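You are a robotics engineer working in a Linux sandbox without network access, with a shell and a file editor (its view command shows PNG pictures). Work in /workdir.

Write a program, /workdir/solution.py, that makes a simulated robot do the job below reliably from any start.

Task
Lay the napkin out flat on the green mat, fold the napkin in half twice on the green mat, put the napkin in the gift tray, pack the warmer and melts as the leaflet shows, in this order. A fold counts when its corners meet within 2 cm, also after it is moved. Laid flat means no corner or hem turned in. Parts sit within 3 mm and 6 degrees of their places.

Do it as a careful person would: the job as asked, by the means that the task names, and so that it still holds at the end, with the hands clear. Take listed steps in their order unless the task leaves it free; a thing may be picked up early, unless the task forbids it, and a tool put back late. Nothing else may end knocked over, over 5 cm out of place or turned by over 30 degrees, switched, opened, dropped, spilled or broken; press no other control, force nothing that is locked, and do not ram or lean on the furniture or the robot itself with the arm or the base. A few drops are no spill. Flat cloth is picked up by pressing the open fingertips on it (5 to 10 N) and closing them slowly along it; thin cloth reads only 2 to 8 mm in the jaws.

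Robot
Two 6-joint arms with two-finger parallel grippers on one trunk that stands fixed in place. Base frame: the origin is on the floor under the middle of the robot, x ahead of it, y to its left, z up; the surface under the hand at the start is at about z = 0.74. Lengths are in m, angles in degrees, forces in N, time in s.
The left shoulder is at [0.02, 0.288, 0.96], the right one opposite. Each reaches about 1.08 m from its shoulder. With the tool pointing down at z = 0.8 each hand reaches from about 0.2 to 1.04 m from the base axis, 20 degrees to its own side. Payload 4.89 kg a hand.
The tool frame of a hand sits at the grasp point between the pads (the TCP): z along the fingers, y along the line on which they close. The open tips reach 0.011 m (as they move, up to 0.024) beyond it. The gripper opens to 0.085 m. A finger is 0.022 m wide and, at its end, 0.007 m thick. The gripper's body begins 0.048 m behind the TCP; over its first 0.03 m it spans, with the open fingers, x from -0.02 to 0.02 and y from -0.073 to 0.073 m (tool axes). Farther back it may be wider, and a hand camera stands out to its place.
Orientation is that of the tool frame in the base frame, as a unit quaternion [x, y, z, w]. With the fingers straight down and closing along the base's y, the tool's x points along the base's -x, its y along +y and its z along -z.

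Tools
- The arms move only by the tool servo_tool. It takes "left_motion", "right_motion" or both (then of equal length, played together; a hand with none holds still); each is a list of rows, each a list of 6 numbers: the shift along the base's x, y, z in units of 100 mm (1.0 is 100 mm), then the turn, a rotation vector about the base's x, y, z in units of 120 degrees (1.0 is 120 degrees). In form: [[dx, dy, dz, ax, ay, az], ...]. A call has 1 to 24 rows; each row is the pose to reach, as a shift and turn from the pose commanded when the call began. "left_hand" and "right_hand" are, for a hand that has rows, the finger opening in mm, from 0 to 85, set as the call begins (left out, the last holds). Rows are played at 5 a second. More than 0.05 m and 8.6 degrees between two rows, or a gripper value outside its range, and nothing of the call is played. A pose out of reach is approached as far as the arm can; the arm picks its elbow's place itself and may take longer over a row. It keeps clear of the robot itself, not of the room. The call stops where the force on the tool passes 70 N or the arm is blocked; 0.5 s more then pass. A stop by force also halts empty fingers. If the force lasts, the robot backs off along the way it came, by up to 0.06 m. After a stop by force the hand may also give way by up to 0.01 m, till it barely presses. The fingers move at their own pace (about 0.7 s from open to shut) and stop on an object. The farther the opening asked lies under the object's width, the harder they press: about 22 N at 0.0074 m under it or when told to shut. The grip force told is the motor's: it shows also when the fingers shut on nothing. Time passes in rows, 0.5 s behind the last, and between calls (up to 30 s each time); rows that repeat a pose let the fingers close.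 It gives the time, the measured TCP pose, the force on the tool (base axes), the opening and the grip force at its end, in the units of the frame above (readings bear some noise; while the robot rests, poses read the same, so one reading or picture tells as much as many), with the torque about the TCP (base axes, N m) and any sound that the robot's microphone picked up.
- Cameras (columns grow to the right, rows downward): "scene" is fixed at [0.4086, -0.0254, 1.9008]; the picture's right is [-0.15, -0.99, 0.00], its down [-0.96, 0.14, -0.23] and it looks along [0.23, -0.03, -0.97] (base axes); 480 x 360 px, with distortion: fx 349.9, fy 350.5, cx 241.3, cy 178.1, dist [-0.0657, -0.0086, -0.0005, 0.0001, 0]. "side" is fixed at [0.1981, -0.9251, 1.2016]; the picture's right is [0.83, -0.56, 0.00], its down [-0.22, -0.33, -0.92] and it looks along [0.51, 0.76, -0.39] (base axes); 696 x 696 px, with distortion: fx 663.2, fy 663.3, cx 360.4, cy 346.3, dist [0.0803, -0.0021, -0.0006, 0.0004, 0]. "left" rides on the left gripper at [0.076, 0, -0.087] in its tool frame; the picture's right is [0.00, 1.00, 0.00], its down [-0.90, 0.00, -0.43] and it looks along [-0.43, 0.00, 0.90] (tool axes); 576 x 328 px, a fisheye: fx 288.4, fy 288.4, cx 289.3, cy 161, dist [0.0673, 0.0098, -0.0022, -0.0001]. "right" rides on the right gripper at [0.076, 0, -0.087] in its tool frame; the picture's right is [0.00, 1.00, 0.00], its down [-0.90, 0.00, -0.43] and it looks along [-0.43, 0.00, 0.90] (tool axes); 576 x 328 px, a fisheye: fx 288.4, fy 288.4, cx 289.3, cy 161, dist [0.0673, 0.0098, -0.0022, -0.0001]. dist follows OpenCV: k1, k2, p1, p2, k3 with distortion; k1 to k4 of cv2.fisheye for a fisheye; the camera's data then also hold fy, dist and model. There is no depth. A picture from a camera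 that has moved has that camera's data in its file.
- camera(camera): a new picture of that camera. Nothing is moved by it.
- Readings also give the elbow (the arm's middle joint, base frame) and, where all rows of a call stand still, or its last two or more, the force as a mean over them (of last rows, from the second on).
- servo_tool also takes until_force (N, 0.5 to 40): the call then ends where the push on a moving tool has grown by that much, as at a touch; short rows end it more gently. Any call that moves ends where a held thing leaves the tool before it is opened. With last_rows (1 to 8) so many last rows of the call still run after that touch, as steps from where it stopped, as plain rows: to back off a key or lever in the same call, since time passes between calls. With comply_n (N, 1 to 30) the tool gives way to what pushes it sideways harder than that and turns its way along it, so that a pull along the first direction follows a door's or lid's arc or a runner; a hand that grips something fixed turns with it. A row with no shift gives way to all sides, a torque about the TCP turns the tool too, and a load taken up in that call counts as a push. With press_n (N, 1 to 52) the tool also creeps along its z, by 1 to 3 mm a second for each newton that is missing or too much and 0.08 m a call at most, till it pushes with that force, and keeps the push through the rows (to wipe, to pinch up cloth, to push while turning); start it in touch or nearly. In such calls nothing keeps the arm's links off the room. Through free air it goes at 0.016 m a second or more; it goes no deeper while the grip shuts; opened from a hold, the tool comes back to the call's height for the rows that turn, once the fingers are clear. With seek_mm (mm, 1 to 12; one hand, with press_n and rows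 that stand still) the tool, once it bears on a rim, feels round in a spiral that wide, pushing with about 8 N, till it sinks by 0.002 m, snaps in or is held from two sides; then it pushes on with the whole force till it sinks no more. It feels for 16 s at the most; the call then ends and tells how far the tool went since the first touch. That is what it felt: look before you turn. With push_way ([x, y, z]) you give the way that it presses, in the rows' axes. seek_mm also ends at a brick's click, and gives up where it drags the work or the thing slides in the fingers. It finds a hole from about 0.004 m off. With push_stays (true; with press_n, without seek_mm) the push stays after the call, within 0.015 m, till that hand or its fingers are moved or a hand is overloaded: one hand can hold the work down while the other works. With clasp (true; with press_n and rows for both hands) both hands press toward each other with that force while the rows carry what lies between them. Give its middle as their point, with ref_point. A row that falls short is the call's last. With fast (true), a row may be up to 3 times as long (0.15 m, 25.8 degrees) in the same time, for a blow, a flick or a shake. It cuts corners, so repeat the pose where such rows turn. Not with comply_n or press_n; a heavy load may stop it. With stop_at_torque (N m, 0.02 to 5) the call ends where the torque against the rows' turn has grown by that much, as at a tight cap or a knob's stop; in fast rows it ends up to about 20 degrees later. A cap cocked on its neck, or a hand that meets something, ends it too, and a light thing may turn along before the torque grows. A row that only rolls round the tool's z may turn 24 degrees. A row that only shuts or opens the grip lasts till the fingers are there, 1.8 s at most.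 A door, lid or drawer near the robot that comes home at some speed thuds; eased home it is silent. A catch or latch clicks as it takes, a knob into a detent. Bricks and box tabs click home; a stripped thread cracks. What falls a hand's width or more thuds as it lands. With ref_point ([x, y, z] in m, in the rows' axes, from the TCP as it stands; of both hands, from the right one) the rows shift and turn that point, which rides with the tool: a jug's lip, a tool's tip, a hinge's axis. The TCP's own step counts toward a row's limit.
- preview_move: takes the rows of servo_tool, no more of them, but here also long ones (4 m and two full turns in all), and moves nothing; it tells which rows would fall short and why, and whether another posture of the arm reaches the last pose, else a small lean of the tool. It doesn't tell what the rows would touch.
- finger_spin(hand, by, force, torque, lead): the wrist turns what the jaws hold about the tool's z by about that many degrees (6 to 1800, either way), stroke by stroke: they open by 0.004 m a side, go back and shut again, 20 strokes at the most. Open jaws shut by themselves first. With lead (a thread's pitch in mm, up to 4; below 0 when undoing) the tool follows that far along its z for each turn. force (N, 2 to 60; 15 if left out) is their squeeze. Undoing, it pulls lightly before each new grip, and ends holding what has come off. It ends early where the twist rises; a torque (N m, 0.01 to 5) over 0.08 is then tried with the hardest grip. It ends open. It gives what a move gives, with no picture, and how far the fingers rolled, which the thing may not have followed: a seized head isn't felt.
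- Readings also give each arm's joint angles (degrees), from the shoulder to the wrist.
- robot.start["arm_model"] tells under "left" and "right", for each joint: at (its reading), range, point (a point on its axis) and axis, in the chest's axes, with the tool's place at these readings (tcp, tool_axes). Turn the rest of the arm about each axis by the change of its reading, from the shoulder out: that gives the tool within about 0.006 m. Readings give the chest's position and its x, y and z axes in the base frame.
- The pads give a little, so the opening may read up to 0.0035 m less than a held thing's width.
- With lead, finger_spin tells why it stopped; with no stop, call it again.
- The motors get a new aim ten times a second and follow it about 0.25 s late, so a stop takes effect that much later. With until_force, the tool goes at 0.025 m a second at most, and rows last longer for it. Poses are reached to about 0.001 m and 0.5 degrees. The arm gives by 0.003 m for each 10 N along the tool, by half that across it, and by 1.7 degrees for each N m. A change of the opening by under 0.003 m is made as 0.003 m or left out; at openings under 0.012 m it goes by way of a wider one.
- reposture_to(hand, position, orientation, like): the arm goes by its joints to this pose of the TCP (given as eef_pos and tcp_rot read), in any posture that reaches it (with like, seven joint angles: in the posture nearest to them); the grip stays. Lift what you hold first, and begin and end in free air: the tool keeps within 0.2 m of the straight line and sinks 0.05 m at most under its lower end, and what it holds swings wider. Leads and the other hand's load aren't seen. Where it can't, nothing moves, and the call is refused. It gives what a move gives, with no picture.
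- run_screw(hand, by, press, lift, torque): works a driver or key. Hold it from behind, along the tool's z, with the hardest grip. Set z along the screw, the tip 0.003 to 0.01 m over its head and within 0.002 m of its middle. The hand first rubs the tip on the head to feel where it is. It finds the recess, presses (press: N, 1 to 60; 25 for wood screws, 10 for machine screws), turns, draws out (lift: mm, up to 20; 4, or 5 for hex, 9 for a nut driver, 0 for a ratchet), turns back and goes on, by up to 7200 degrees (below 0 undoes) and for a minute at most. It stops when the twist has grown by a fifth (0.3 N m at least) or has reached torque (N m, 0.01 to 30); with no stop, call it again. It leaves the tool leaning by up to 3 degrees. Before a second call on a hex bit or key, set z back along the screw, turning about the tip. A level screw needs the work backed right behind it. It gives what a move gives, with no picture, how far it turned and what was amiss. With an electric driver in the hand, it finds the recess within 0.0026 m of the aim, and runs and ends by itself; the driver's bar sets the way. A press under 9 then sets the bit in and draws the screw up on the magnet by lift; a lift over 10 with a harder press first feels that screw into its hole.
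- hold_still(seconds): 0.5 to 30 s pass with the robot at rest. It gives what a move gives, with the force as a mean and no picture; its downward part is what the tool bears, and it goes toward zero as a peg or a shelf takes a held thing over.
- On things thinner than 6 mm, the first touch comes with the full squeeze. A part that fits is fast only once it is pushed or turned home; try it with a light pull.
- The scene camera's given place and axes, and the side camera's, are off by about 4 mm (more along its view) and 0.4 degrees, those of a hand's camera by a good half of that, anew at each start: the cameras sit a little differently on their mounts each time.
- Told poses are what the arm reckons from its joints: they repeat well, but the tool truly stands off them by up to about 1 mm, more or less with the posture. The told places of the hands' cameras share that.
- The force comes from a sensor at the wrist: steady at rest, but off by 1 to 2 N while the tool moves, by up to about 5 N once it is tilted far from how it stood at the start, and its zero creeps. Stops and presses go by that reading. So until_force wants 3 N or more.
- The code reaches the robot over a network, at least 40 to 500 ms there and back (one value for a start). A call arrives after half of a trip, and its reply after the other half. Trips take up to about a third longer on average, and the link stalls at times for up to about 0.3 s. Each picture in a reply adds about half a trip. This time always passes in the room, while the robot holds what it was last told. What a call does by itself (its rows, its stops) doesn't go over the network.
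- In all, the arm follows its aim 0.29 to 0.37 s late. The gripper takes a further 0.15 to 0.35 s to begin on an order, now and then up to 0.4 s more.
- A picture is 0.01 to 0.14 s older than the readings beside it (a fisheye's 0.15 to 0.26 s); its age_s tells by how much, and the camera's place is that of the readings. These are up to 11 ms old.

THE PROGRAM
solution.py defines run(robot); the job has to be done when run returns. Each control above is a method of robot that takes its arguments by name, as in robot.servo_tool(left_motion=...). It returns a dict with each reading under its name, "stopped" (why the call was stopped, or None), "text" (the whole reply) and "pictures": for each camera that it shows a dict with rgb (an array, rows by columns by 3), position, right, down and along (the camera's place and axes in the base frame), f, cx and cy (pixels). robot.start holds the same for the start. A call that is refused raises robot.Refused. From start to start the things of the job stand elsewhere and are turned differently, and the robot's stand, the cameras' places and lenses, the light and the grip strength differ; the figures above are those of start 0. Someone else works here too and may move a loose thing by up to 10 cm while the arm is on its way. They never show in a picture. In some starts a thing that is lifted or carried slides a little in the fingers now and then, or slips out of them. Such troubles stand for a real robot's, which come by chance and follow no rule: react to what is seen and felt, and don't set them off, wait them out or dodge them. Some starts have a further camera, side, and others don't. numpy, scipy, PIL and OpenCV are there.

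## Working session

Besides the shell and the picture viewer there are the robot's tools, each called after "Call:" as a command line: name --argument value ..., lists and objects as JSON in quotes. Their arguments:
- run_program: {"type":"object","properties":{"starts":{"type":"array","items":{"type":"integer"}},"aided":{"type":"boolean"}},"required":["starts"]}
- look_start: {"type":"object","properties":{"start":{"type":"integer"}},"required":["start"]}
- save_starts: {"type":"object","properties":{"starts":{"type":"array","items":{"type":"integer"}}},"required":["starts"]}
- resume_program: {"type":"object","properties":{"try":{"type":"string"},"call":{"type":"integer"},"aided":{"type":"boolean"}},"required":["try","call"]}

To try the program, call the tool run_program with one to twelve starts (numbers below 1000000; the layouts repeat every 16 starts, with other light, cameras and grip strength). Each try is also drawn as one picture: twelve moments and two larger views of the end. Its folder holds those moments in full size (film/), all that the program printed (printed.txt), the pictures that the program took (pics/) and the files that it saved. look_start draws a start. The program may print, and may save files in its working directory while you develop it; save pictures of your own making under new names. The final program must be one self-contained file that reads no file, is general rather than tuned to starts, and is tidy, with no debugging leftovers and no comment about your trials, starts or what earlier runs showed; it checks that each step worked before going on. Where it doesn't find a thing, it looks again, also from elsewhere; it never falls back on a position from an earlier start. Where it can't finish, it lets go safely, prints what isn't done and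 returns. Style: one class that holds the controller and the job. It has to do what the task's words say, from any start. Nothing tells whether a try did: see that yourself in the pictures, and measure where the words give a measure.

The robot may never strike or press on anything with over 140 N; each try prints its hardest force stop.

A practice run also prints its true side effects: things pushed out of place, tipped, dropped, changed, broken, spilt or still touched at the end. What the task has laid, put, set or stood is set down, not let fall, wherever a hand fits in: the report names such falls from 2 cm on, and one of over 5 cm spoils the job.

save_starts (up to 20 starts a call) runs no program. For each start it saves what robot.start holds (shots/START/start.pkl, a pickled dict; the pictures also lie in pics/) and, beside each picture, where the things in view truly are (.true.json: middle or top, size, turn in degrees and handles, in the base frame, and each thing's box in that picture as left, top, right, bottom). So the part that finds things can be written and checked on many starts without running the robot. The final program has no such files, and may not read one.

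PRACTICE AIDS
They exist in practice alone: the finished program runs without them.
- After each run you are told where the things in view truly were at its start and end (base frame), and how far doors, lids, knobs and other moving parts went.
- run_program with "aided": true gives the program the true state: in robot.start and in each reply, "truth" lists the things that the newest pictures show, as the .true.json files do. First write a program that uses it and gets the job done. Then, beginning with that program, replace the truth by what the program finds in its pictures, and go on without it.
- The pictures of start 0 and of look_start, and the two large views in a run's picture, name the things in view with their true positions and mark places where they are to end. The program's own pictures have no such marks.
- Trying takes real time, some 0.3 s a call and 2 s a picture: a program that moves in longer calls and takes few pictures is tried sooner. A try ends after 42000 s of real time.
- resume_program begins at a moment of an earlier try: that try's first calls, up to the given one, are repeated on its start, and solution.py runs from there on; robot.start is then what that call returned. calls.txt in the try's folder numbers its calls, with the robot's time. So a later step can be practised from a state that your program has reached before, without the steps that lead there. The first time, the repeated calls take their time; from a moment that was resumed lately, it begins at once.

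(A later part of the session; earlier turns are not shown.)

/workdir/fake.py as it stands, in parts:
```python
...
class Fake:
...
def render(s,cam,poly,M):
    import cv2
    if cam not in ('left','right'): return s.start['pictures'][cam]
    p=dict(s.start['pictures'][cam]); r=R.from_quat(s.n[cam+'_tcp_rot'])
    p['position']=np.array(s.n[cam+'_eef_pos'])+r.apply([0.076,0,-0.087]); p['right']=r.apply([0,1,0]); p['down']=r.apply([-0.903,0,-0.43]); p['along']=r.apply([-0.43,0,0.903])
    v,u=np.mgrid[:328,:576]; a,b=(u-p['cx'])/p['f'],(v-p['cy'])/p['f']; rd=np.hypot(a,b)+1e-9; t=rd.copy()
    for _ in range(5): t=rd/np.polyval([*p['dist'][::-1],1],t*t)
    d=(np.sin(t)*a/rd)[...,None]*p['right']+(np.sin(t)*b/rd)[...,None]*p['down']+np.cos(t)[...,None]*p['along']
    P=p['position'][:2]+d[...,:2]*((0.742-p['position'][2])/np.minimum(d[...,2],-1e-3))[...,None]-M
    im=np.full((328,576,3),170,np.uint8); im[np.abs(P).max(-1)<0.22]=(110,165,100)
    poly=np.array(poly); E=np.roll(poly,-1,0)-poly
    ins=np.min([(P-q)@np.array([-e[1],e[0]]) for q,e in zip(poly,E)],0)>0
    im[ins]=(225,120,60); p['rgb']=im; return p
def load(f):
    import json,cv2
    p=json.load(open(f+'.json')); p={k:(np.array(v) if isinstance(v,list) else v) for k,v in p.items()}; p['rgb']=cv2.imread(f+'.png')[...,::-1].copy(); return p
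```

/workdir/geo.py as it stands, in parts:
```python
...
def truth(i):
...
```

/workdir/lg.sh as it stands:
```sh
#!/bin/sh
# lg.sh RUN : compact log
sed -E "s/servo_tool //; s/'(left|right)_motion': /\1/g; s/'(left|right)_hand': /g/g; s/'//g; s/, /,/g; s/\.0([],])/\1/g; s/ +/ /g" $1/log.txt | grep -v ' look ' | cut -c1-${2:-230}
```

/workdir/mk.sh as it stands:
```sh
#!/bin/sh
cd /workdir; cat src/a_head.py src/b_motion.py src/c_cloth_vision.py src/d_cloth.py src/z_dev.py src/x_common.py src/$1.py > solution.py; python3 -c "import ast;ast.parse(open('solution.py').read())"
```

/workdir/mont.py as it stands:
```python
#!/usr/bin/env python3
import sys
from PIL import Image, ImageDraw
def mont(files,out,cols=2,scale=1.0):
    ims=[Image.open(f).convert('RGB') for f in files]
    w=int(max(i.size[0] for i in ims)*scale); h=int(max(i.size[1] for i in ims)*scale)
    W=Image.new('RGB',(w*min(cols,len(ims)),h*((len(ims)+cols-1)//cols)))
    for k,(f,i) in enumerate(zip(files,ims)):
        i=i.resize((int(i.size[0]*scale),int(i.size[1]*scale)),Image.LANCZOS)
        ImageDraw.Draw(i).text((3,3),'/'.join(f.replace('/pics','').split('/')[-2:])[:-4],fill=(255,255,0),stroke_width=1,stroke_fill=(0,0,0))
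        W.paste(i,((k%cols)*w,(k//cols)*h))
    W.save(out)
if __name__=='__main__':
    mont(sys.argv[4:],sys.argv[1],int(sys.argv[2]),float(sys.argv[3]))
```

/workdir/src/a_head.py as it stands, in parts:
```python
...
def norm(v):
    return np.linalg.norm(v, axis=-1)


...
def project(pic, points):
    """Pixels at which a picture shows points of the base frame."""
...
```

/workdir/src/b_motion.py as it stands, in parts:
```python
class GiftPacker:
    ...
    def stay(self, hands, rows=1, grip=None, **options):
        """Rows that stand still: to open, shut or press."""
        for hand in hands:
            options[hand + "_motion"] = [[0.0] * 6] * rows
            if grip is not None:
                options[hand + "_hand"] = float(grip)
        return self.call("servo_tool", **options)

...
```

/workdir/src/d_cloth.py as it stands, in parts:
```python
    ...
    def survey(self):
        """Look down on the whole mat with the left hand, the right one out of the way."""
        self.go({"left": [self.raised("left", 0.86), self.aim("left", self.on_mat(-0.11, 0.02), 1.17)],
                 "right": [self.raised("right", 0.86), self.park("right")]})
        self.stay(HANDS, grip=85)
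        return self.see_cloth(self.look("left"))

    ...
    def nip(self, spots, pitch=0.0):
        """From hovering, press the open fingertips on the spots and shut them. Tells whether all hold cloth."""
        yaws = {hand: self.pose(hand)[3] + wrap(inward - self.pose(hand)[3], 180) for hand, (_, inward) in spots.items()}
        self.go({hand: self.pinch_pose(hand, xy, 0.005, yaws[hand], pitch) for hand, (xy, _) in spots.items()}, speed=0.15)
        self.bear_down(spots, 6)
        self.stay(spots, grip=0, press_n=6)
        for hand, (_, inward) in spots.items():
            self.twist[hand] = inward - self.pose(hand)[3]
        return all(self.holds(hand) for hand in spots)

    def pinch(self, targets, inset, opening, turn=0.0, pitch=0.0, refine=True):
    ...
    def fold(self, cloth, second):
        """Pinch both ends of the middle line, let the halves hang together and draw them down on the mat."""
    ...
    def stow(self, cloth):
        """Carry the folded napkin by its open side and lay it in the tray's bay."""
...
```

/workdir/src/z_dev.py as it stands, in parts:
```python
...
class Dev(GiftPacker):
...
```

```bash
cd /workdir; for i in 0 1 2 3 4 5 6 7 8 12 13 14; do if grep -q "held thing left" runs/008_start$i/log.txt; then echo == $i; ./lg.sh runs/008_start$i 210 | grep -B3 "held thing left" | grep -v TEXT; fi; done; grep -l "held thing left" runs/00[1-7]*/log.txt 2>/dev/null
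cat > t1.py <<'E'
import os,sys; sys.path.insert(0,'/workdir'); os.makedirs('/tmp/t',exist_ok=True); os.chdir('/tmp/t')
import numpy as np,cv2,solution as S,fake,geo,json
rect=lambda x0,x1,y0,y1:[(x0,y1),(x0,y0),(x1,y0),(x1,y1)]
for i in (1,12):
    M=np.array(geo.truth(i)['green mat_top']['top'][:2]); st={}
    r=fake.Fake(i,lambda s,cam: fake.render(s,cam,st['poly'](c) if callable(st['poly']) else st['poly'],M))
    c=S.Dev(r); c.mat=M
    st['poly']=rect(-.19,.143,-.146,.186)
    cloth=c.survey()
    print('fold',c.fold(cloth,False),c.now['clock'])
    st['poly']=rect(-.19,.143,-.09,.075)
    cloth=c.survey(); print('fold2',c.fold(cloth,True),c.now['clock'])
    st['poly']=rect(-.135,.03,-.112,.053)
    cloth=c.survey(); print('stow',c.stow(cloth),c.now['clock'])
    if i==1: os.system('/workdir/lg.sh /tmp/t 170 | grep -v press | cut -c10-')
E
python3 t1.py
```

```text
== 0
[1497s c180.7] {left4,right4} |l [0.7598,0.2465,0.7686][-125,0,0] F[0.1,-0.2,0.1] w0.0376 g0.0 |r [0.8133,-0.0346,0.7677][145,0,0] F[0.5,0.2,0.7] w0.0381 g0.1
[1506s c182.1] {press_n: 6,left3,right3} |l [0.7601,0.2461,0.7646][-125,0,0] F[-1.1,0.3,6.7] w0.0381 g0.4 |r [0.8133,-0.0344,0.7641][145,0,0] F[0,-0.2,5.8] w0.0385 g0.6
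[1520s c183.8] {press_n: 6,left1,g0,right1,g0.0} |l [0.7606,0.2457,0.7659][-125,1,0] F[0.5,-2.3,5.6] w0.0011 g21.4 |r [0.814,-0.0332,0.7656][145,0,0] F[-0.2,1.7,7.5] w0.002 g21.5
[1537s c185.3] {left10,right10} STOP stopped in row 4 (left hand): the held thing left the tool; the commanded pose is now the measured one |l [0.7558,0.2462,0.8655][-125,0,0] F[0.3,-0.1,-0.2] w0.0 g17.4 |r [0.
== 2
[1398s c157.6] {left4,right4} |l [0.8655,0.0519,0.7683][-40,0,0] F[-0.7,-0.1,0] w0.0325 g0.1 |r [0.5756,0.0328,0.7682][50,-0,0] F[0.1,0.1,0.4] w0.0316 g0.1
[1405s c158.8] {press_n: 6,left3,right3} |l [0.8654,0.0519,0.7648][-40,0,-0] F[-1.2,0.7,6.2] w0.0328 g0.7 |r [0.5758,0.0326,0.7642][50,0,0] F[-0.8,-0.6,6.6] w0.0316 g0.2
[1459s c164.5] {press_n: 6,left1,g0,right1,g0.0} |l [0.865,0.0515,0.7653][-40,0,-0] F[-3,-0.4,5.7] w0.002 g7.4 |r [0.5766,0.033,0.7649][50,0,1] F[1.5,-0.3,6.3] w0.002 g23.1
[1469s c165.7] {left14,right14} STOP stopped in row 3 (left hand): the held thing left the tool; the commanded pose is now the measured one |l [0.8623,0.0577,0.8545][-38,-0,0] F[-0.2,-0.1,-0.8] w0.0 g0.1 |r [0.
--
[1873s c214.6] {left4} |l [0.7109,0.2257,0.7678][11,-0,0] F[-0.1,-0.2,-0.1] w0.0399 g0.1
[1883s c215.8] {press_n: 6,left3} |l [0.711,0.2254,0.7636][11,-0,0] F[-0.6,0.1,5.4] w0.0405 g0.4
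[1936s c221.5] {press_n: 6,left1,g0.0} |l [0.7113,0.2255,0.7663][11,0,-0] F[0.3,-0.4,5.9] w0.0077 g10.9
[1949s c223.2] {left13} STOP stopped in row 5 (left hand): the held thing left the tool; the commanded pose is now the measured one |l [0.7229,0.2201,0.916][0,-0,0] F[0,-0.3,-0.2] w0.0 g18.4
runs/004_start12/log.txt
runs/004_start7/log.txt
 {left6,right6} |l [0.688,0.168,1.17][-0,0,0] F[0,0,0] w0.085 g0.1 |r [0.628,-0.292,1][-0,0,0] F[0,0,0] w0.085 g0.0
 {left1,g85,right1,g85.0} |l [0.688,0.168,1.17][-0,0,0] F[0,0,0] w0.085 g0.1 |r [0.628,-0.292,1][-0,0,0] F[0,0,0] w0.085 g0.0
 {left12,g38,right12,g38.0} |l [0.9164,0.1681,0.8384][-0,2,-0] F[0,0,0] w0.038 g0.1 |r [0.6305,0.1687,0.838][-0,0,0] F[0,0,0] w0.038 g0.0
 mid left [0.93925 0.168 ] [0.93925 0.16875] [0.94 0.168]
 mid right [0.6085 0.16875] [0.6085 0.168 ] [0.6085 0.168 ]
 {left4,right4} |l [0.918,0.168,0.768][0,0,0] F[0,0,0] w0.038 g0.1 |r [0.6305,0.168,0.768][0,-0,-0] F[0,0,0] w0.038 g0.0
] {left11,right11} |l [0.9218,0.283,0.948][0,0,0] F[0,0,0] w0.002 g0.1 |r [0.6327,0.2811,0.9479][0,4,5] F[0,0,0] w0.002 g0.0
] N1 hang TRUE open 0.23 top 0.808 [[-86,-20,1],[-23,-125,1],[-31,-104,38],[152,-11,1]]
] {left12,right12} |l [0.9195,0.0539,0.7769][0,6,-2] F[0,0,0] w0.002 g0.1 |r [0.6342,0.053,0.777][0,0,0] F[0,0,0] w0.002 g0.0
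] N2 down TRUE open 0.23 top 0.808 [[-86,-20,1],[-23,-125,1],[-31,-104,38],[152,-11,1]]
] {left1,g24,right1,g24.0} |l [0.9195,0.0539,0.7769][0,6,-2] F[0,0,0] w0.024 g0.1 |r [0.6342,0.053,0.777][0,0,0] F[0,0,0] w0.024 g0.0
] N3 open TRUE open 0.23 top 0.808 [[-86,-20,1],[-23,-125,1],[-31,-104,38],[152,-11,1]]
] {left5,right5} |l [0.9174,0.025,0.8525][0,11,-5] F[0,0,0] w0.024 g0.1 |r [0.6342,0.023,0.853][0,0,0] F[0,0,0] w0.024 g0.0
] {left10,right10} |l [0.688,0.168,1.17][0,0,-0] F[0,0,0] w0.024 g0.1 |r [0.628,-0.292,1][-0,0,0] F[0,0,0] w0.024 g0.0
] {left1,g85,right1,g85.0} |l [0.688,0.168,1.17][0,0,-0] F[0,0,0] w0.085 g0.1 |r [0.628,-0.292,1][-0,0,0] F[0,0,0] w0.085 g0.0
] {left13,g44,right13,g44.0} |l [0.7729,0.2032,0.8393][-89,0,-8] F[0,0,0] w0.044 g0.1 |r [0.7741,0.0788,0.8393][91,-0,8] F[0,0,0] w0.044 g0.0
] mid left [0.77275 0.222 ] [0.7765 0.222 ] [0.77508629 0.22289106]
] mid right [0.77425 0.06 ] [0.775 0.0585] [0.77509535 0.0585 ]
] {left4,right4} |l [0.7751,0.2041,0.7693][-90,0,-8] F[0,0,0] w0.044 g0.1 |r [0.7751,0.0773,0.7693][90,-0,8] F[0,0,0] w0.044 g0.0
] {left13,right13} |l [0.588,0.1814,0.9493][-90,-0,-8] F[0,0,0] w0.002 g0.1 |r [0.588,0.0546,0.9493][90,-0,8] F[0,0,0] w0.002 g0.0
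] N4 hang TRUE open 0.23 top 0.808 [[-86,-20,1],[-23,-125,1],[-31,-104,38],[152,-11,1]]
] {left12,right12} |l [0.818,0.1814,0.7823][-90,0,-8] F[0,0,0] w0.002 g0.1 |r [0.818,0.0546,0.7823][90,0,8] F[0,0,0] w0.002 g0.0
] N5 down TRUE open 0.23 top 0.808 [[-86,-20,1],[-23,-125,1],[-31,-104,38],[152,-11,1]]
] {left1,g24,right1,g24.0} |l [0.818,0.1814,0.7823][-90,0,-8] F[0,0,0] w0.024 g0.1 |r [0.818,0.0546,0.7823][90,0,8] F[0,0,0] w0.024 g0.0
] N6 open TRUE open 0.23 top 0.808 [[-86,-20,1],[-23,-125,1],[-31,-104,38],[152,-11,1]]
] {left5,right5} |l [0.848,0.1814,0.8543][-90,0,-8] F[0,0,0] w0.024 g0.1 |r [0.8473,0.0542,0.8542][90,2,9] F[0,0,0] w0.024 g0.0
] {left13,right13} |l [0.688,0.168,1.17][0,0,-0] F[0,0,0] w0.024 g0.1 |r [0.628,-0.292,1][0,0,-0] F[0,0,0] w0.024 g0.0
{left1,g85,right1,g85.0} |l [0.688,0.168,1.17][0,0,-0] F[0,0,0] w0.085 g0.1 |r [0.628,-0.292,1][0,0,-0] F[0,0,0] w0.085 g0.0
] {left10,g42,right10,g42.0} |l [0.6803,0.1805,0.8396][-44,7,-7] F[0,0,0] w0.042 g0.1 |r [0.6815,0.0568,0.8396][46,7,7] F[0,0,0] w0.042 g0.0
] {left4,right4} |l [0.6818,0.182,0.7696][-44,7,-7] F[0,0,0] w0.042 g0.1 |r [0.683,0.0538,0.7696][46,7,7] F[0,0,0] w0.042 g0.0
] {left4,right4} |l [0.7124,0.1798,0.8346][-45,7,-7] F[0,0,0] w0.002 g0.1 |r [0.7124,0.0561,0.8346][45,7,7] F[0,0,0] w0.002 g0.0
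{left17,right17} |l [0.7622,-0.1451,0.9746][-45,7,-7] F[0,0,0] w0.002 g0.1 |r [0.7622,-0.2689,0.9746][45,7,7] F[0,0,0] w0.002 g0.0
N7 hang TRUE open 0.23 top 0.808 [[-86,-20,1],[-23,-125,1],[-31,-104,38],[152,-11,1]]
] {left11,right11} |l [0.6202,-0.1451,0.7966][-45,7,-7] F[0,0,0] w0.002 g0.1 |r [0.6202,-0.2689,0.7966][45,7,7] F[0,0,0] w0.002 g0.0
fold True 18.2
fold2 True 37.8
stow True 59.1
fold True 18.2
fold2 True 37.8
stow True 59.1
```

```bash
cd /workdir; python3 - <<'E'
s=open('/workdir/src/d_cloth.py').read()
s=s.replace("""        self.stay(spots, grip=0, press_n=6)
""","""        self.stay(spots, grip=0, press_n=6)
        slack = [hand for hand in spots if self.now[hand + "_grasp_force"] < 15]
        if slack:
            self.stay(slack, grip=0)
""")
open('/workdir/src/d_cloth.py','w').write(s)
E
./mk.sh run3
```

```text
(no output)
```

Call:
resume_program --try "006_start1" --call 57 --aided true

```text
start 1: the program ran to its end; ended at 190 s after 40 calls; force stops 0; side effects: none; picture: runs/009_start1/film.png
truly, at the start (base frame, m): napkin middle [0.806, 0.08, 0.762], its own corners [[0.712, 0.128, 0.741], [0.775, 0.023, 0.741], [0.767, 0.044, 0.778], [0.95, 0.137, 0.741]], 23% lying open; green mat top [0.798, 0.148, 0.74], turned -90.0 degrees; gift tray top [0.685, -0.207, 0.758], turned -90.0 degrees; beeswax tealight middle [0.638, -0.377, 0.764], turned -90.0 degrees; melt warmer middle [0.819, -0.397, 0.781], turned -90.0 degrees; warmer dish middle [0.833, -0.477, 0.762], turned -19.0 degrees; pink wax melt middle [0.881, -0.359, 0.762], turned -55.0 degrees; green wax melt middle [0.729, -0.372, 0.762], turned -90.0 degrees; orange wax melt middle [0.659, -0.512, 0.762], turned -90.0 degrees; purple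 wax melt middle [0.691, -0.423, 0.762], turned -19.0 degrees; red wax melt middle [0.569, -0.381, 0.762], turned 104.0 degrees; gift tray middle [0.732, -0.207, 0.765], turned -90.0 degrees; gift board middle [0.736, -0.322, 0.746], turned -90.0 degrees; gift leaflet middle [1.047, -0.301, 0.873], turned -86.0 degrees
truly, at the end (base frame, m): napkin middle [0.76, 0.116, 0.746], its own corners [[0.675, 0.17, 0.744], [0.664, 0.156, 0.742], [0.688, 0.213, 0.742], [0.697, 0.223, 0.742]], 26% lying open; green mat top [0.798, 0.148, 0.74], turned -90.0 degrees; gift tray top [0.685, -0.207, 0.758], turned -90.0 degrees; beeswax tealight middle [0.638, -0.377, 0.764], turned -90.0 degrees; melt warmer middle [0.819, -0.397, 0.781], turned -90.0 degrees; warmer dish middle [0.833, -0.477, 0.762], turned -19.0 degrees; pink wax melt middle [0.881, -0.359, 0.762], turned -55.0 degrees; green wax melt middle [0.729, -0.372, 0.762], turned -90.0 degrees; orange wax melt middle [0.659, -0.512, 0.762], turned -90.0 degrees; purple wax melt middle [0.691, -0.423, 0.762], turned -19.0 degrees; red wax melt middle [0.569, -0.381, 0.762], turned 104.0 degrees; gift board middle [0.736, -0.322, 0.746], turned -90.0 degrees; gift tray middle [0.732, -0.207, 0.765], turned -90.0 degrees; gift leaflet middle [1.047, -0.301, 0.873], turned -86.0 degrees
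```

```bash
cd /workdir; ./lg.sh runs/009_start1 215 | cut -c1-215; ls runs/009_start1 runs/009_start1/pics | tr '\n' ' '
```

```text
[3s c134.2] {left1,right1} |l [0.6883,0.1686,1.1701][0,0,0] F[-0.2,0.1,-0.5] w0.0846 g0.1 |r [0.6282,-0.2926,1.0002][-0,0,-0] F[-0.1,0.3,-0.2] w0.085 g0.0
[5s c135.2] {left1,g85,right1,g85.0} |l [0.6882,0.1686,1.17][0,0,0] F[-0.3,0.1,-0.8] w0.0846 g0.1 |r [0.6282,-0.2926,1.0003][-0,0,-0] F[0,0.2,-0.4] w0.085 g0.1
[6s c135.2] N1 flat area 0.1062 TRUE open 0.93 top 0.756 [[126,146,1],[127,-186,3],[-196,-189,5],[-201,140,1]]
[12s c138.4] {left11,g38,right11,g38.0} |l [0.8976,0.1249,0.8377][2,-0,-0] F[0.3,0.2,0] w0.0378 g0.0 |r [0.62,0.1178,0.8375][2,-0,0] F[-0.2,-0.3,0.1] w0.0378 g0.0
[14s c138.4] mid left [0.91975 0.126 ] [0.9205 0.12675] [0.92323905 0.12925256]
[15s c138.4] mid right [0.598 0.117] [0.5965 0.12225] [0.59679284 0.12584615]
[21s c140.3] {left4,right4} |l [0.9013,0.1291,0.7686][1,-0,-0] F[0.2,-0.1,-0.1] w0.0378 g0.0 |r [0.619,0.1264,0.769][1,0,0] F[0.1,0.1,0.4] w0.0378 g0.1
[30s c141.7] {press_n: 6,left3,right3} |l [0.9013,0.1289,0.7639][0,0,-0] F[-1,0.1,5.3] w0.0378 g0.3 |r [0.6193,0.1264,0.7639][1,0,0] F[-0.4,0.5,5.4] w0.0378 g0.2
[55s c144.5] {press_n: 6,left1,g0,right1,g0.0} |l [0.9016,0.1285,0.7652][0,0,-0] F[0.6,-0.7,4.5] w0.002 g16.2 |r [0.6193,0.1264,0.7652][1,0,0] F[-0.6,-0.9,6.1] w0.002 g25.1
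[87s c147.6] {left12,right12} |l [0.9188,0.2837,0.9446][-0,-0,-0] F[0.4,0,-0.3] w0.002 g16.2 |r [0.6339,0.2804,0.9443][0,5,6] F[0.1,-0.4,0.1] w0.002 g25.7
[90s c147.6] N2 hang TRUE open 0.17 top 0.934 [[142,145,67],[143,106,31],[-175,124,28],[-167,128,27]]
[129s c151] {left12,right12} |l [0.9175,0.0533,0.7775][-0,5,-2] F[0.1,0,-0.1] w0.002 g16.2 |r [0.6378,0.0523,0.7776][0,-0,0] F[0.1,0,-0.2] w0.002 g25.5
[131s c151] N3 down TRUE open 0.47 top 0.769 [[146,20,2],[152,49,1],[-179,50,1],[-174,58,2]]
[151s c152.7] {left1,g24,right1,g24.0} |l [0.9175,0.0535,0.777][0,6,-2] F[0.3,0,-0.2] w0.0242 g0.0 |r [0.6378,0.0524,0.7775][-0,-0,0] F[0.1,-0.2,-0.1] w0.0242 g0.1
[154s c152.7] N4 open TRUE open 0.48 top 0.764 [[146,20,2],[152,49,1],[-179,51,1],[-173,59,1]]
[164s c154.6] {left5,right5} |l [0.9149,0.0246,0.8526][-0,9,-4] F[0.4,-0.1,-0.1] w0.0242 g0.0 |r [0.6362,0.0232,0.8522][-0,0,-0] F[0,-0.1,-0.3] w0.0242 g0.0
[172s c157.4] {left10,right10} |l [0.6879,0.1687,1.1699][-0,0,-0] F[0.4,0.2,0] w0.0242 g0.0 |r [0.6278,-0.2922,1.0004][-0,0,0] F[0.4,0.3,0.3] w0.0242 g0.1
[178s c159.2] {left1,g85,right1,g85.0} |l [0.688,0.1688,1.17][-0,0,-0] F[0.4,0.1,0.1] w0.085 g0.0 |r [0.6278,-0.2921,1.0004][0,0,0] F[0.2,0.3,-0.1] w0.0846 g0.1
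[179s c159.2] N5 fold1 area 0.0553 TRUE open 0.48 top 0.764 [[146,20,2],[152,49,1],[-179,51,1],[-173,59,1]]
[189s c162.7] {left13,g44,right13,g44.0} |l [0.7843,0.1772,0.8391][-90,0,-8] F[0.5,0.1,0.2] w0.0437 g0.1 |r [0.7852,0.0601,0.8389][90,0,8] F[0.2,-0.3,0.1] w0.0441 g0.0
[190s c162.7] mid left [0.784 0.1965] [0.78175 0.1995 ] [0.7728358 0.20356072]
[193s c162.7] mid right [0.78475 0.04125] [0.78175 0.04875] [0.7903471 0.0468788]
[202s c164.6] {left4,right4} |l [0.7744,0.1844,0.77][-83,1,-8] F[0.2,-0.2,-0.1] w0.0437 g0.0 |r [0.7879,0.0659,0.77][96,-1,8] F[-0.1,0,0.7] w0.0441 g0.0
[215s c166] {press_n: 6,left3,right3} |l [0.7751,0.184,0.7646][-84,1,-8] F[0.4,1.3,6.3] w0.0441 g1.1 |r [0.7879,0.0662,0.7646][96,-1,8] F[0.3,-0.5,2.4] w0.0441 g0.3
[230s c167.4] {press_n: 6,left3,right3} |l [0.7751,0.1841,0.7646][-84,1,-8] F[0.2,0.7,5.1] w0.0441 g0.5 |r [0.788,0.0662,0.7645][96,-1,8] F[-0.3,0,6] w0.0441 g0.2
[317s c173.2] {press_n: 6,left1,g0,right1,g0.0} |l [0.7751,0.1837,0.7671][-84,1,-8] F[-0.6,-0.1,5.9] w0.0051 g5.2 |r [0.7884,0.0669,0.7663][96,-0,8] F[0.9,-0.4,5.7] w0.0059 g3.6
[329s c174.1] {left1,g0,right1,g0.0} |l [0.7751,0.1837,0.7671][-84,1,-8] F[-0.6,-0.2,6] w0.0051 g5.0 |r [0.7884,0.0669,0.7663][96,-0,8] F[1.2,-0.4,5.7] w0.0059 g3.6
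[380s c177.5] {left13,right13} |l [0.5871,0.1769,0.9464][-90,0,-8] F[1.1,0.1,-0.2] w0.0027 g25.3 |r [0.5877,0.0592,0.9466][90,-1,8] F[0.4,0.2,0.3] w0.0027 g25.6
[384s c177.5] N6 hang TRUE open 0.08 top 0.941 [[-203,13,23],[-201,8,13],[-211,51,38],[-218,62,50]]
[431s c180.8] {left12,right12} |l [0.8182,0.1771,0.7823][-90,0,-8] F[0.5,-0.1,0] w0.0027 g26.2 |r [0.8183,0.0591,0.7825][90,0,8] F[-0.1,-0.2,0.4] w0.0027 g25.8
[434s c180.8] N7 down TRUE open 0.24 top 0.777 [[-122,22,4],[-133,9,2],[-110,66,2],[-100,75,2]]
[451s c182.4] {left1,g24,right1,g24.0} |l [0.8181,0.1772,0.7823][-90,0,-8] F[0.6,0,-0.3] w0.0242 g0.1 |r [0.8182,0.059,0.7822][90,0,8] F[0,-0.2,0.2] w0.0242 g0.0
[454s c182.4] N8 open TRUE open 0.25 top 0.776 [[-123,22,4],[-134,8,2],[-110,65,2],[-101,75,2]]
[467s c184.3] {left5,right5} |l [0.8485,0.1769,0.854][-90,0,-8] F[0.3,-0.3,-0.4] w0.0242 g0.0 |r [0.8466,0.0583,0.8539][90,2,9] F[0.4,-0.4,-0.1] w0.0242 g0.0
[475s c187.7] {left13,right13} |l [0.6882,0.1672,1.1701][0,0,-0] F[-0.1,-0.1,-0.1] w0.0242 g0.1 |r [0.6282,-0.2922,1.0003][0,-0,0] F[0.2,0.2,-0.3] w0.0242 g0.0
[479s c189.4] {left1,g85,right1,g85.0} |l [0.6883,0.1673,1.1701][-0,0,-0] F[0.2,0.2,-0.1] w0.0846 g0.0 |r [0.6284,-0.2919,1.0004][0,-0,-0] F[0.2,0.5,-0.2] w0.0846 g0.1
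[481s c189.4] N9 fold2 area 0.0300 TRUE open 0.26 top 0.775 [[-123,22,4],[-134,8,2],[-110,65,2],[-101,75,2]]
[482s c189.4] N10 FAILED TRUE open 0.26 top 0.775 [[-123,22,4],[-134,8,2],[-110,65,2],[-101,75,2]]
runs/009_start1: calls.txt film film.png log.txt n01.png n05.png n09.png pics printed.txt solution.py truth.txt  runs/009_start1/pics: 079_left.json 079_left.png 082_left.json 082_left.png 084_left.json 084_left.png 085_right.json 085_right.png 091_side.json 091_side.png 094_side.json 094_side.png 096_side.json 096_side.png 101_left.json 101_left.png 103_left.json 103_left.png 104_right.json 104_right.png 113_side.json 113_side.png 115_side.json 115_side.png 117_side.json 117_side.png 122_left.json 122_left.png 123_side.json 123_side.png 124_left.json 124_left.png 125_right.json 125_right.png 
```

```bash
cd /workdir; cat > crop.py <<'E'
#!/usr/bin/env python3
# crop.py OUT cols x y z half_m size pic... : crops of pictures round a base-frame point
import sys,cv2,numpy as np,fake,solution as S
out,cols=sys.argv[1],int(sys.argv[2]); P=np.array([float(v) for v in sys.argv[3:6]]); half=float(sys.argv[6]); size=int(sys.argv[7]); ims=[]
for f in sys.argv[8:]:
    p=fake.load(f[:-4]); u=S.project(p,P); h=half*p['f']/np.linalg.norm(P-p['position']); k=size/2/h
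    im=cv2.warpAffine(p['rgb'][...,::-1].copy(),np.array([[k,0,size/2-k*u[0]],[0,k,size/2-k*u[1]]]),(size,size),flags=cv2.INTER_CUBIC)
    cv2.putText(im,f.split('/')[-3].replace('_start',':')+' '+f.split('/')[-1][:-4],(2,14),0,0.5,(0,255,255),1); ims.append(im)
while len(ims)%cols: ims.append(ims[0]*0)
cv2.imwrite(out,np.vstack([np.hstack(ims[k:k+cols]) for k in range(0,len(ims),cols)]))
E
P=runs/009_start1/pics; python3 crop.py v/s.png 4 0.76 0.15 0.8 0.24 440 $P/091_side.png $P/094_side.png $P/096_side.png $P/101_left.png $P/113_side.png $P/115_side.png $P/117_side.png $P/122_left.png
```

```text
(no output)
```

View /workdir/v/s.png

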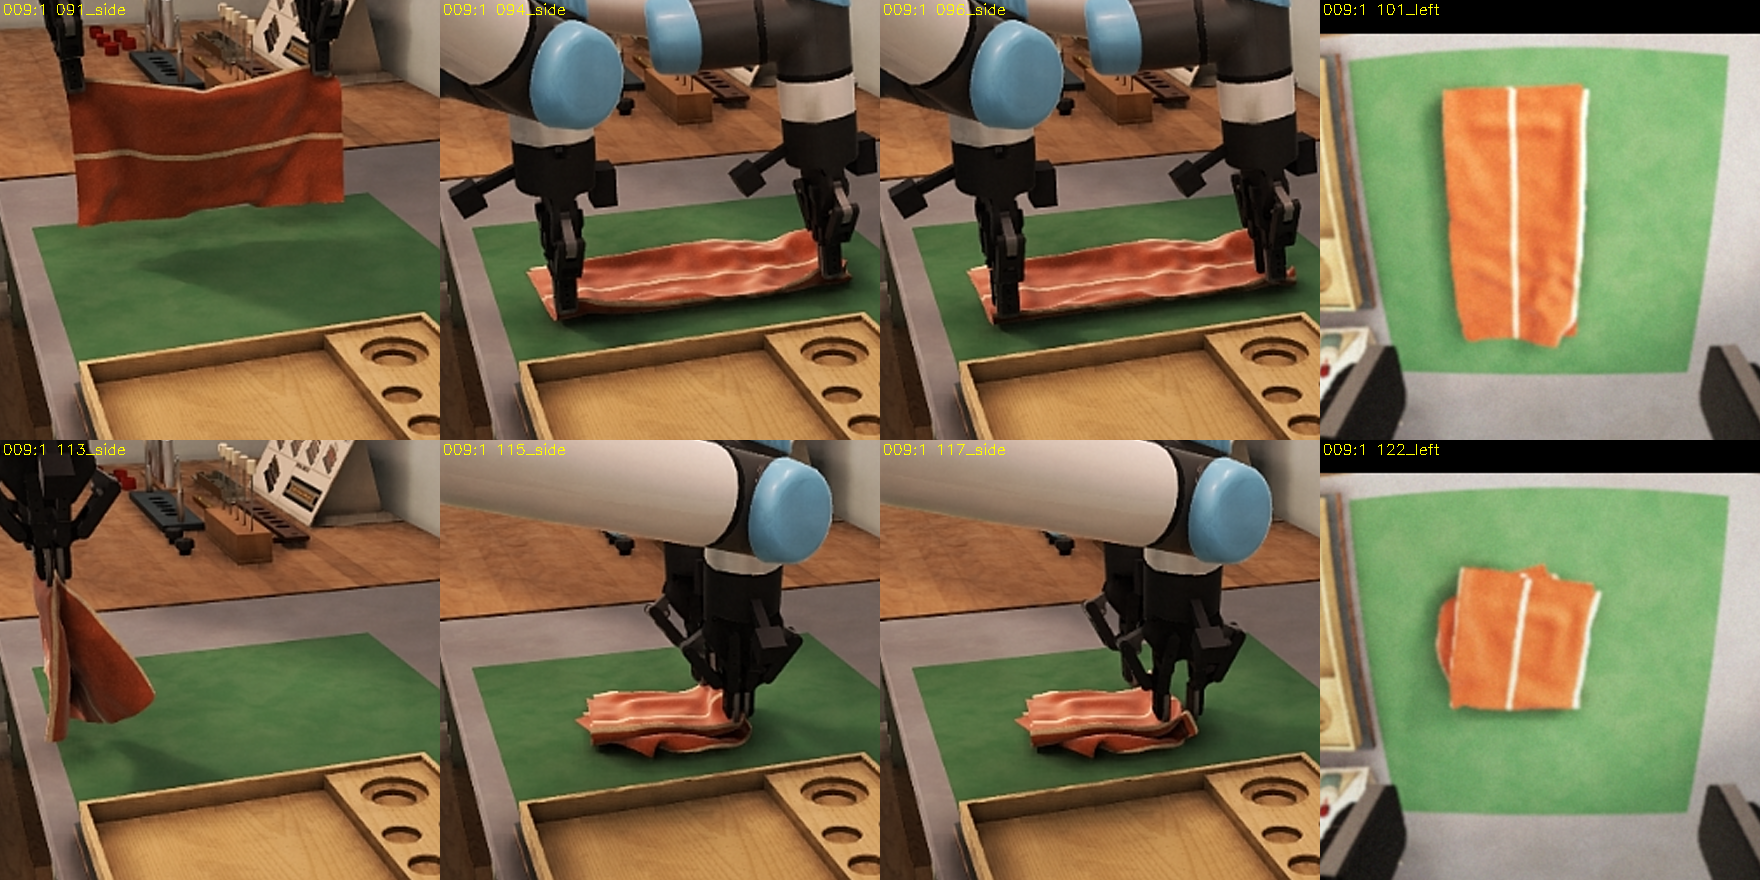

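```bash
cd /workdir; ./lg.sh runs/008_start13 200 | awk '/N6 flat/{f=1} f' | grep -E ' N[0-9]|REL' | cut -c1-170; ls runs/008_start13/pics/*side.png | tr '\n' ' '; cat runs/006_start1/printed.txt | cut -c1-200 | head -20; sed -n '/^def run/,$p' runs/006_start1/solution.py | head -60
```

```text
[877s c103.2] N6 flat 1 84* 90* 97* 93* area 0.1061 TRUE open 0.94 top 0.756 [[-188,-141,1],[139,-114,1],[102,217,1],[-219,171,1]]
[1045s c125.6] N7 hang TRUE open 0.11 top 1.062 [[-185,-146,322],[126,-136,263],[134,-138,13],[-189,-126,14]]
[1112s c132.4] N8 end (90,True) area 0.0260 TRUE open 0.5 top 0.846 [[-186,-27,106],[127,-15,48],[138,-83,3],[-193,-82,1]]
[1116s c132.4] N9 end (88,True) area 0.0267 TRUE open 0.5 top 0.846 [[-186,-27,106],[127,-15,48],[138,-83,3],[-193,-82,1]]
[1164s c138.5] REL left [[-26,-17,4],[28,2,3]]
[1164s c138.5] REL right [[26,-6,15],[26,-1,2]]
[1186s c145.6] N10 fold1 area 0.0523 TRUE open 0.47 top 0.766 [[-191,-86,15],[114,-30,4],[138,-83,3],[-194,-82,2]]
[1355s c162.9] N11 hang TRUE open 0.09 top 1.008 [[-380,-107,256],[-355,-83,-13],[-373,-97,-64],[-376,-102,254]]
[1424s c169] N12 end None area 0.0179 TRUE open 0.27 top 0.852 [[-81,-108,100],[-61,-122,2],[-179,-92,1],[-76,-104,98]]
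[1428s c169] N13 end (92,False) area 0.0282 TRUE open 0.27 top 0.852 [[-81,-108,100],[-61,-122,2],[-179,-92,1],[-76,-104,98]]
[1498s c175.7] N14 hang TRUE open 0.11 top 1.008 [[-379,-110,257],[-340,-96,-15],[-406,-107,-62],[-374,-106,256]]
[1567s c181.7] N15 end None area 0.0174 TRUE open 0.27 top 0.851 [[-80,-109,100],[-61,-116,2],[-172,-91,1],[-76,-105,98]]
[1572s c181.7] N16 end (90,True) area 0.0265 TRUE open 0.27 top 0.851 [[-80,-109,100],[-61,-116,2],[-172,-91,1],[-76,-105,98]]
[1603s c184.6] N17 FAILED TRUE open 0.27 top 0.851 [[-80,-109,100],[-61,-116,2],[-172,-91,1],[-76,-105,98]]
runs/008_start13/pics/000_side.png runs/008_start13/pics/061_side.png runs/008_start13/pics/082_side.png runs/008_start13/pics/109_side.png runs/008_start13/pics/117_side.png def run(robot):
    c=Exp(robot)
    c.mat=np.array([0.798,0.148])
    c.look('left'); K=c.corners()
    c.pinch2({'left':c.tip_pose('left',K['nl']+0.025*unit(-45),0,-45),'right':c.tip_pose('right',K['nr']+0.025*unit(45),0,45)})
    span=c.span(); c.note(f'held {span:.3f}')
    def st(x,up,yaw,lean=0.0,span=span):
        return {'left':c.aim('left',c.on_mat(x,-0.02+span/2),TABLE+up,-yaw,(lean,0)),'right':c.aim('right',c.on_mat(x,-0.02-span/2),TABLE+up,yaw,(lean,0))}
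    c.carry([st(-0.13,0.15,45),st(0.0,0.33,50),st(0.16,0.335,55)])
    c.note('hang',side=True)
    c.carry([st(0.14,0.315,55),st(0.05,0.27,55),st(-0.16,0.06,45,10),st(-0.18,0.03,45,15)])
    c.let_go(HANDS)
    cloth=c.survey(); c.note('laid',cloth); K=c.corners()
    L=K['fl']+(-0.003,-0.025); R=K['fr']+(-0.008,0.025)
    c.pinch2({'left':c.tip_pose('left',L,0,0),'right':c.tip_pose('right',R,0,0)})
    c.shots()
    L2=K['nl']+(0.003,-0.025); R2=K['nr']+(0.008,0.025)
    path=[(0.06,0.05,0),(0.3,0.125,0),(0.55,0.14,10),(0.85,0.07,20),(1.0,0.012,25)]
    c.go({h:[c.tip_pose(h,a+(b-a)*t,up,0,p) for t,up,p in path[:3]] for h,a,b in (('left',L,L2),('right',R,R2))})
    c.shots(); c.note('mid',side=True)
    c.go({h:[c.tip_pose(h,a+(b-a)*t,up,0,p) for t,up,p in path[3:]] for h,a,b in (('left',L,L2),('right',R,R2))},speed=0.15)
    c.shots(); c.note('down',side=True)
    c.let_go(HANDS)
    c.shots()
    cloth=c.survey(); c.note('fold',cloth)
```

```bash
cd /workdir; P=runs/008_start13/pics; ls $P/*.png | sed 's/.*pics.//' | tr '\n' ' '; ./lg.sh runs/008_start13 230 | awk '/N6 flat/{f=1} f{print; n++} n>7{exit}'; python3 crop.py v/a.png 4 0.5 0.15 0.88 0.3 480 $P/082_side.png $P/109_side.png $P/117_side.png $P/061_side.png
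```

```text
000_left.png 000_right.png 000_scene.png 000_side.png 002_right.png 005_right.png 007_right.png 010_right.png 012_right.png 014_right.png 017_right.png 019_right.png 023_left.png 025_left.png 036_right.png 039_right.png 051_right.png 054_right.png 061_side.png 070_left.png 072_left.png 073_right.png 082_side.png 086_left.png 087_right.png 092_left.png 093_right.png 097_left.png 099_left.png 100_right.png 109_side.png 112_left.png 113_right.png 117_side.png 121_left.png 122_right.png 124_left.png 125_right.png [877s c103.2] N6 flat 1 84* 90* 97* 93* area 0.1061 TRUE open 0.94 top 0.756 [[-188,-141,1],[139,-114,1],[102,217,1],[-219,171,1]]
[887s c108.1] {left19,g38,right19,g38.0} |l [0.7695,0.1549,0.8376][140,-0,0] F[0,-0.1,0.1] w0.0384 g0.0 |r [0.4789,0.1285,0.8375][50,-0,0] F[-0.1,-0.1,-0.5] w0.0375 g0.0
[902s c111.3] {left4,right4} |l [0.7663,0.1546,0.7684][140,0,-0] F[-0.3,0.2,0.3] w0.0384 g0.0 |r [0.4781,0.1253,0.7687][50,-0,0] F[-0.4,0,0.3] w0.0375 g0.1
[913s c112.8] {press_n: 6,left3,right3} |l [0.7665,0.1546,0.7637][140,0,-0] F[-0.8,-0.1,4] w0.0384 g0.2 |r [0.4783,0.1254,0.7645][50,0,0] F[-1,-0.2,6] w0.0381 g0.6
[923s c114.2] {press_n: 6,left3,right3} |l [0.7665,0.1546,0.7636][140,0,-0] F[-1.4,0.5,6.3] w0.0387 g0.6 |r [0.4783,0.1254,0.7645][50,0,0] F[-1.1,0,6.1] w0.0381 g0.6
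[986s c120] {press_n: 6,left1,g0,right1,g0.0} |l [0.7661,0.1545,0.7652][140,0,-0] F[-1.8,0.5,6] w0.0015 g9.2 |r [0.4788,0.1254,0.7659][50,0,0] F[2.1,0.1,6.3] w0.0025 g7.5
[1014s c122.7] {left9,right9} |l [0.7709,0.2598,1.0799][135,-0,-0] F[-0.8,0.1,-0.4] w0.0012 g8.2 |r [0.4729,0.2601,1.0803][46,-0,-0] F[0.3,-0.2,-0.4] w0.0025 g7.1
[1042s c125.6] {left6,right6} |l [0.776,0.119,1.0673][135,-0,0] F[0,0.5,-0.1] w0.0012 g8.6 |r [0.48,0.1186,1.0679][45,-0,0] F[-0.4,0,-0.1] w0.0025 g6.9
```

View /workdir/v/a.png

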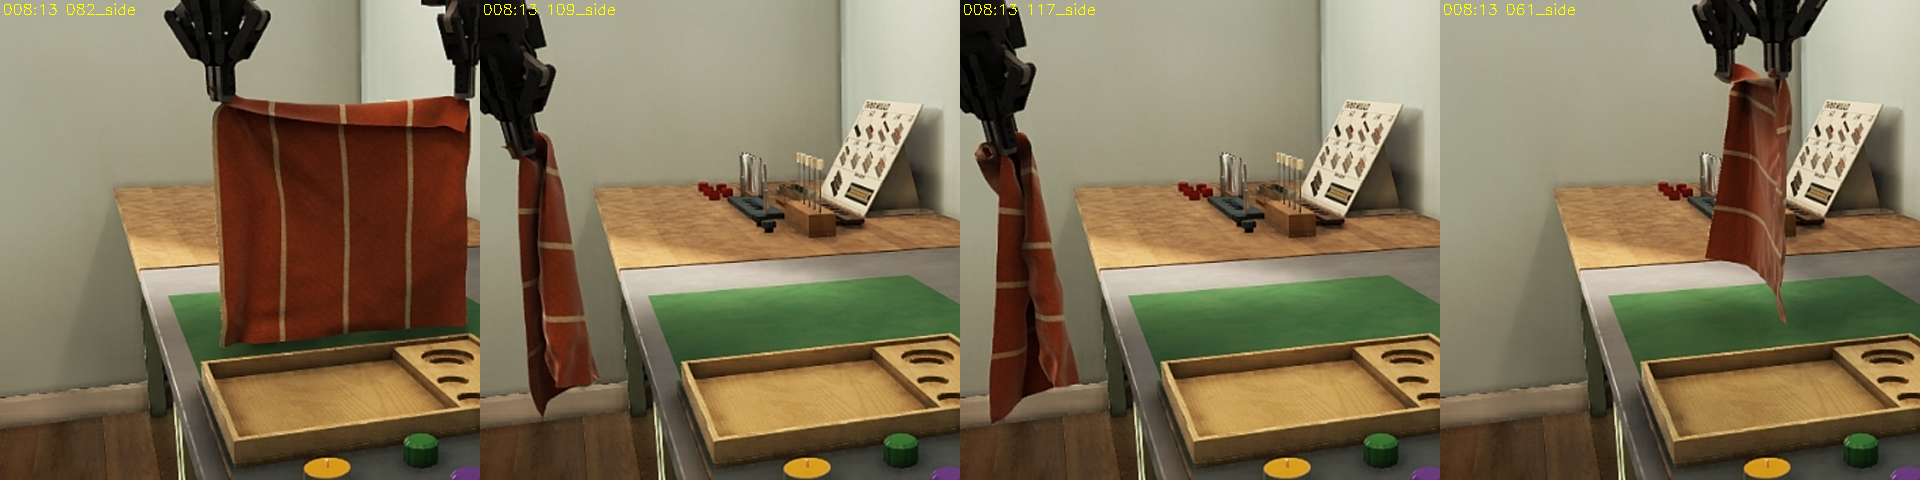

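```bash
cd /workdir; P=runs/008_start13/pics; Q=runs/009_start1/pics; python3 mont.py v/a.png 3 1.1 $P/025_left.png $P/086_left.png $P/087_right.png $P/092_left.png $P/093_right.png $Q/103_left.png $Q/104_right.png $Q/124_left.png $P/112_left.png
```

```text
(no output)
```

View /workdir/v/a.png

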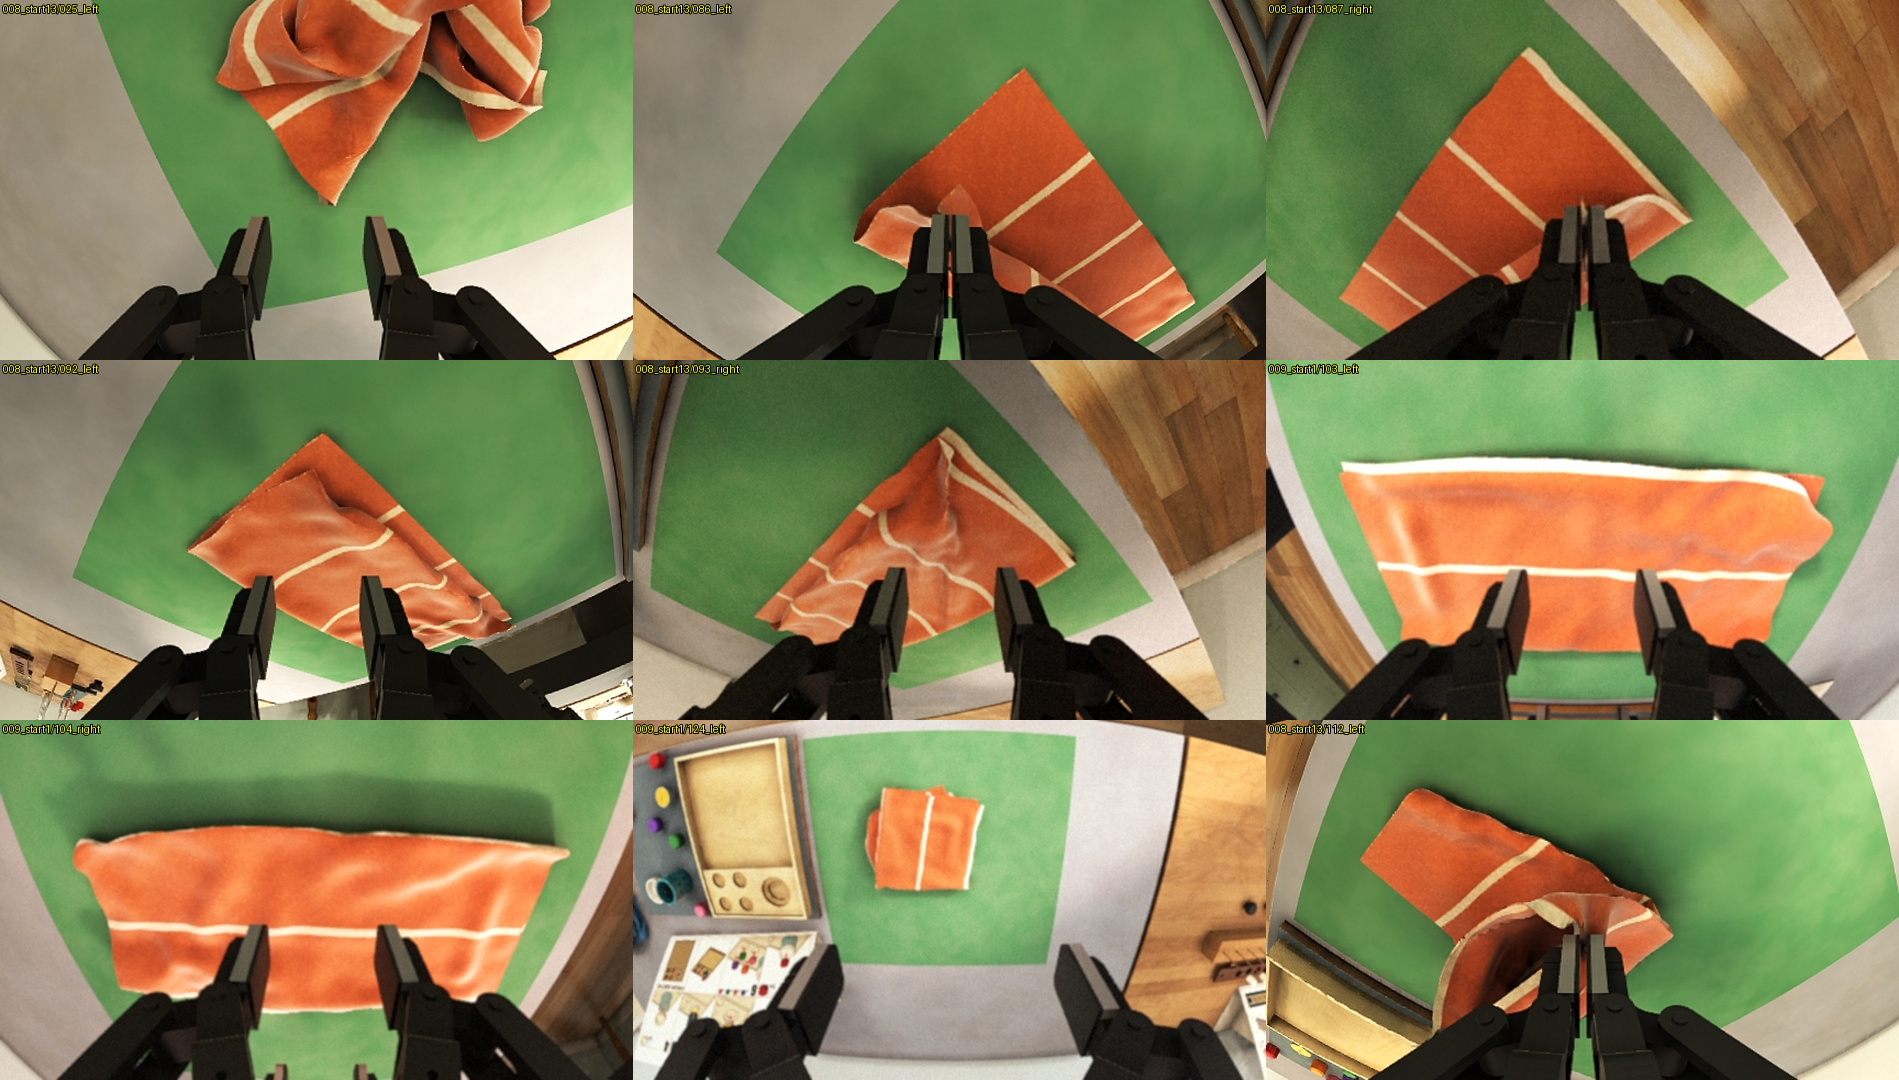

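```bash
cd /workdir; Q=runs/009_start1; ls $Q/film; python3 - <<'E'
import cv2,numpy as np,glob
Q='/workdir/runs/009_start1/'
a=cv2.imread(Q+'pics/084_left.png'); b=cv2.imread(Q+'pics/085_right.png')
c=cv2.imread(Q+'pics/091_side.png'); d=cv2.imread(Q+'pics/094_side.png')
import sys; sys.path.insert(0,'/workdir'); import fake,solution as S
def cr(f,P,half,size):
    p=fake.load(f); u=S.project(p,np.array(P)); h=half*p['f']/np.linalg.norm(np.array(P)-p['position']); k=size/2/h
    return cv2.warpAffine(p['rgb'][...,::-1].copy(),np.array([[k,0,size/2-k*u[0]],[0,k,size/2-k*u[1]]]),(size,size),flags=cv2.INTER_CUBIC)
cv2.imwrite('/workdir/v/a.png',np.vstack([np.hstack([a,b]),np.hstack([cr(Q+'pics/091_side',(.9,.28,.85),.11,576),cr(Q+'pics/094_side',(.9,.13,.76),.11,576)])]))
E
```

```text
00_133s.png
01_140s.png
02_140s.png
03_148s.png
04_157s.png
05_157s.png
06_166s.png
07_166s.png
08_178s.png
09_188s.png
10_188s.png
11_190s.png
```

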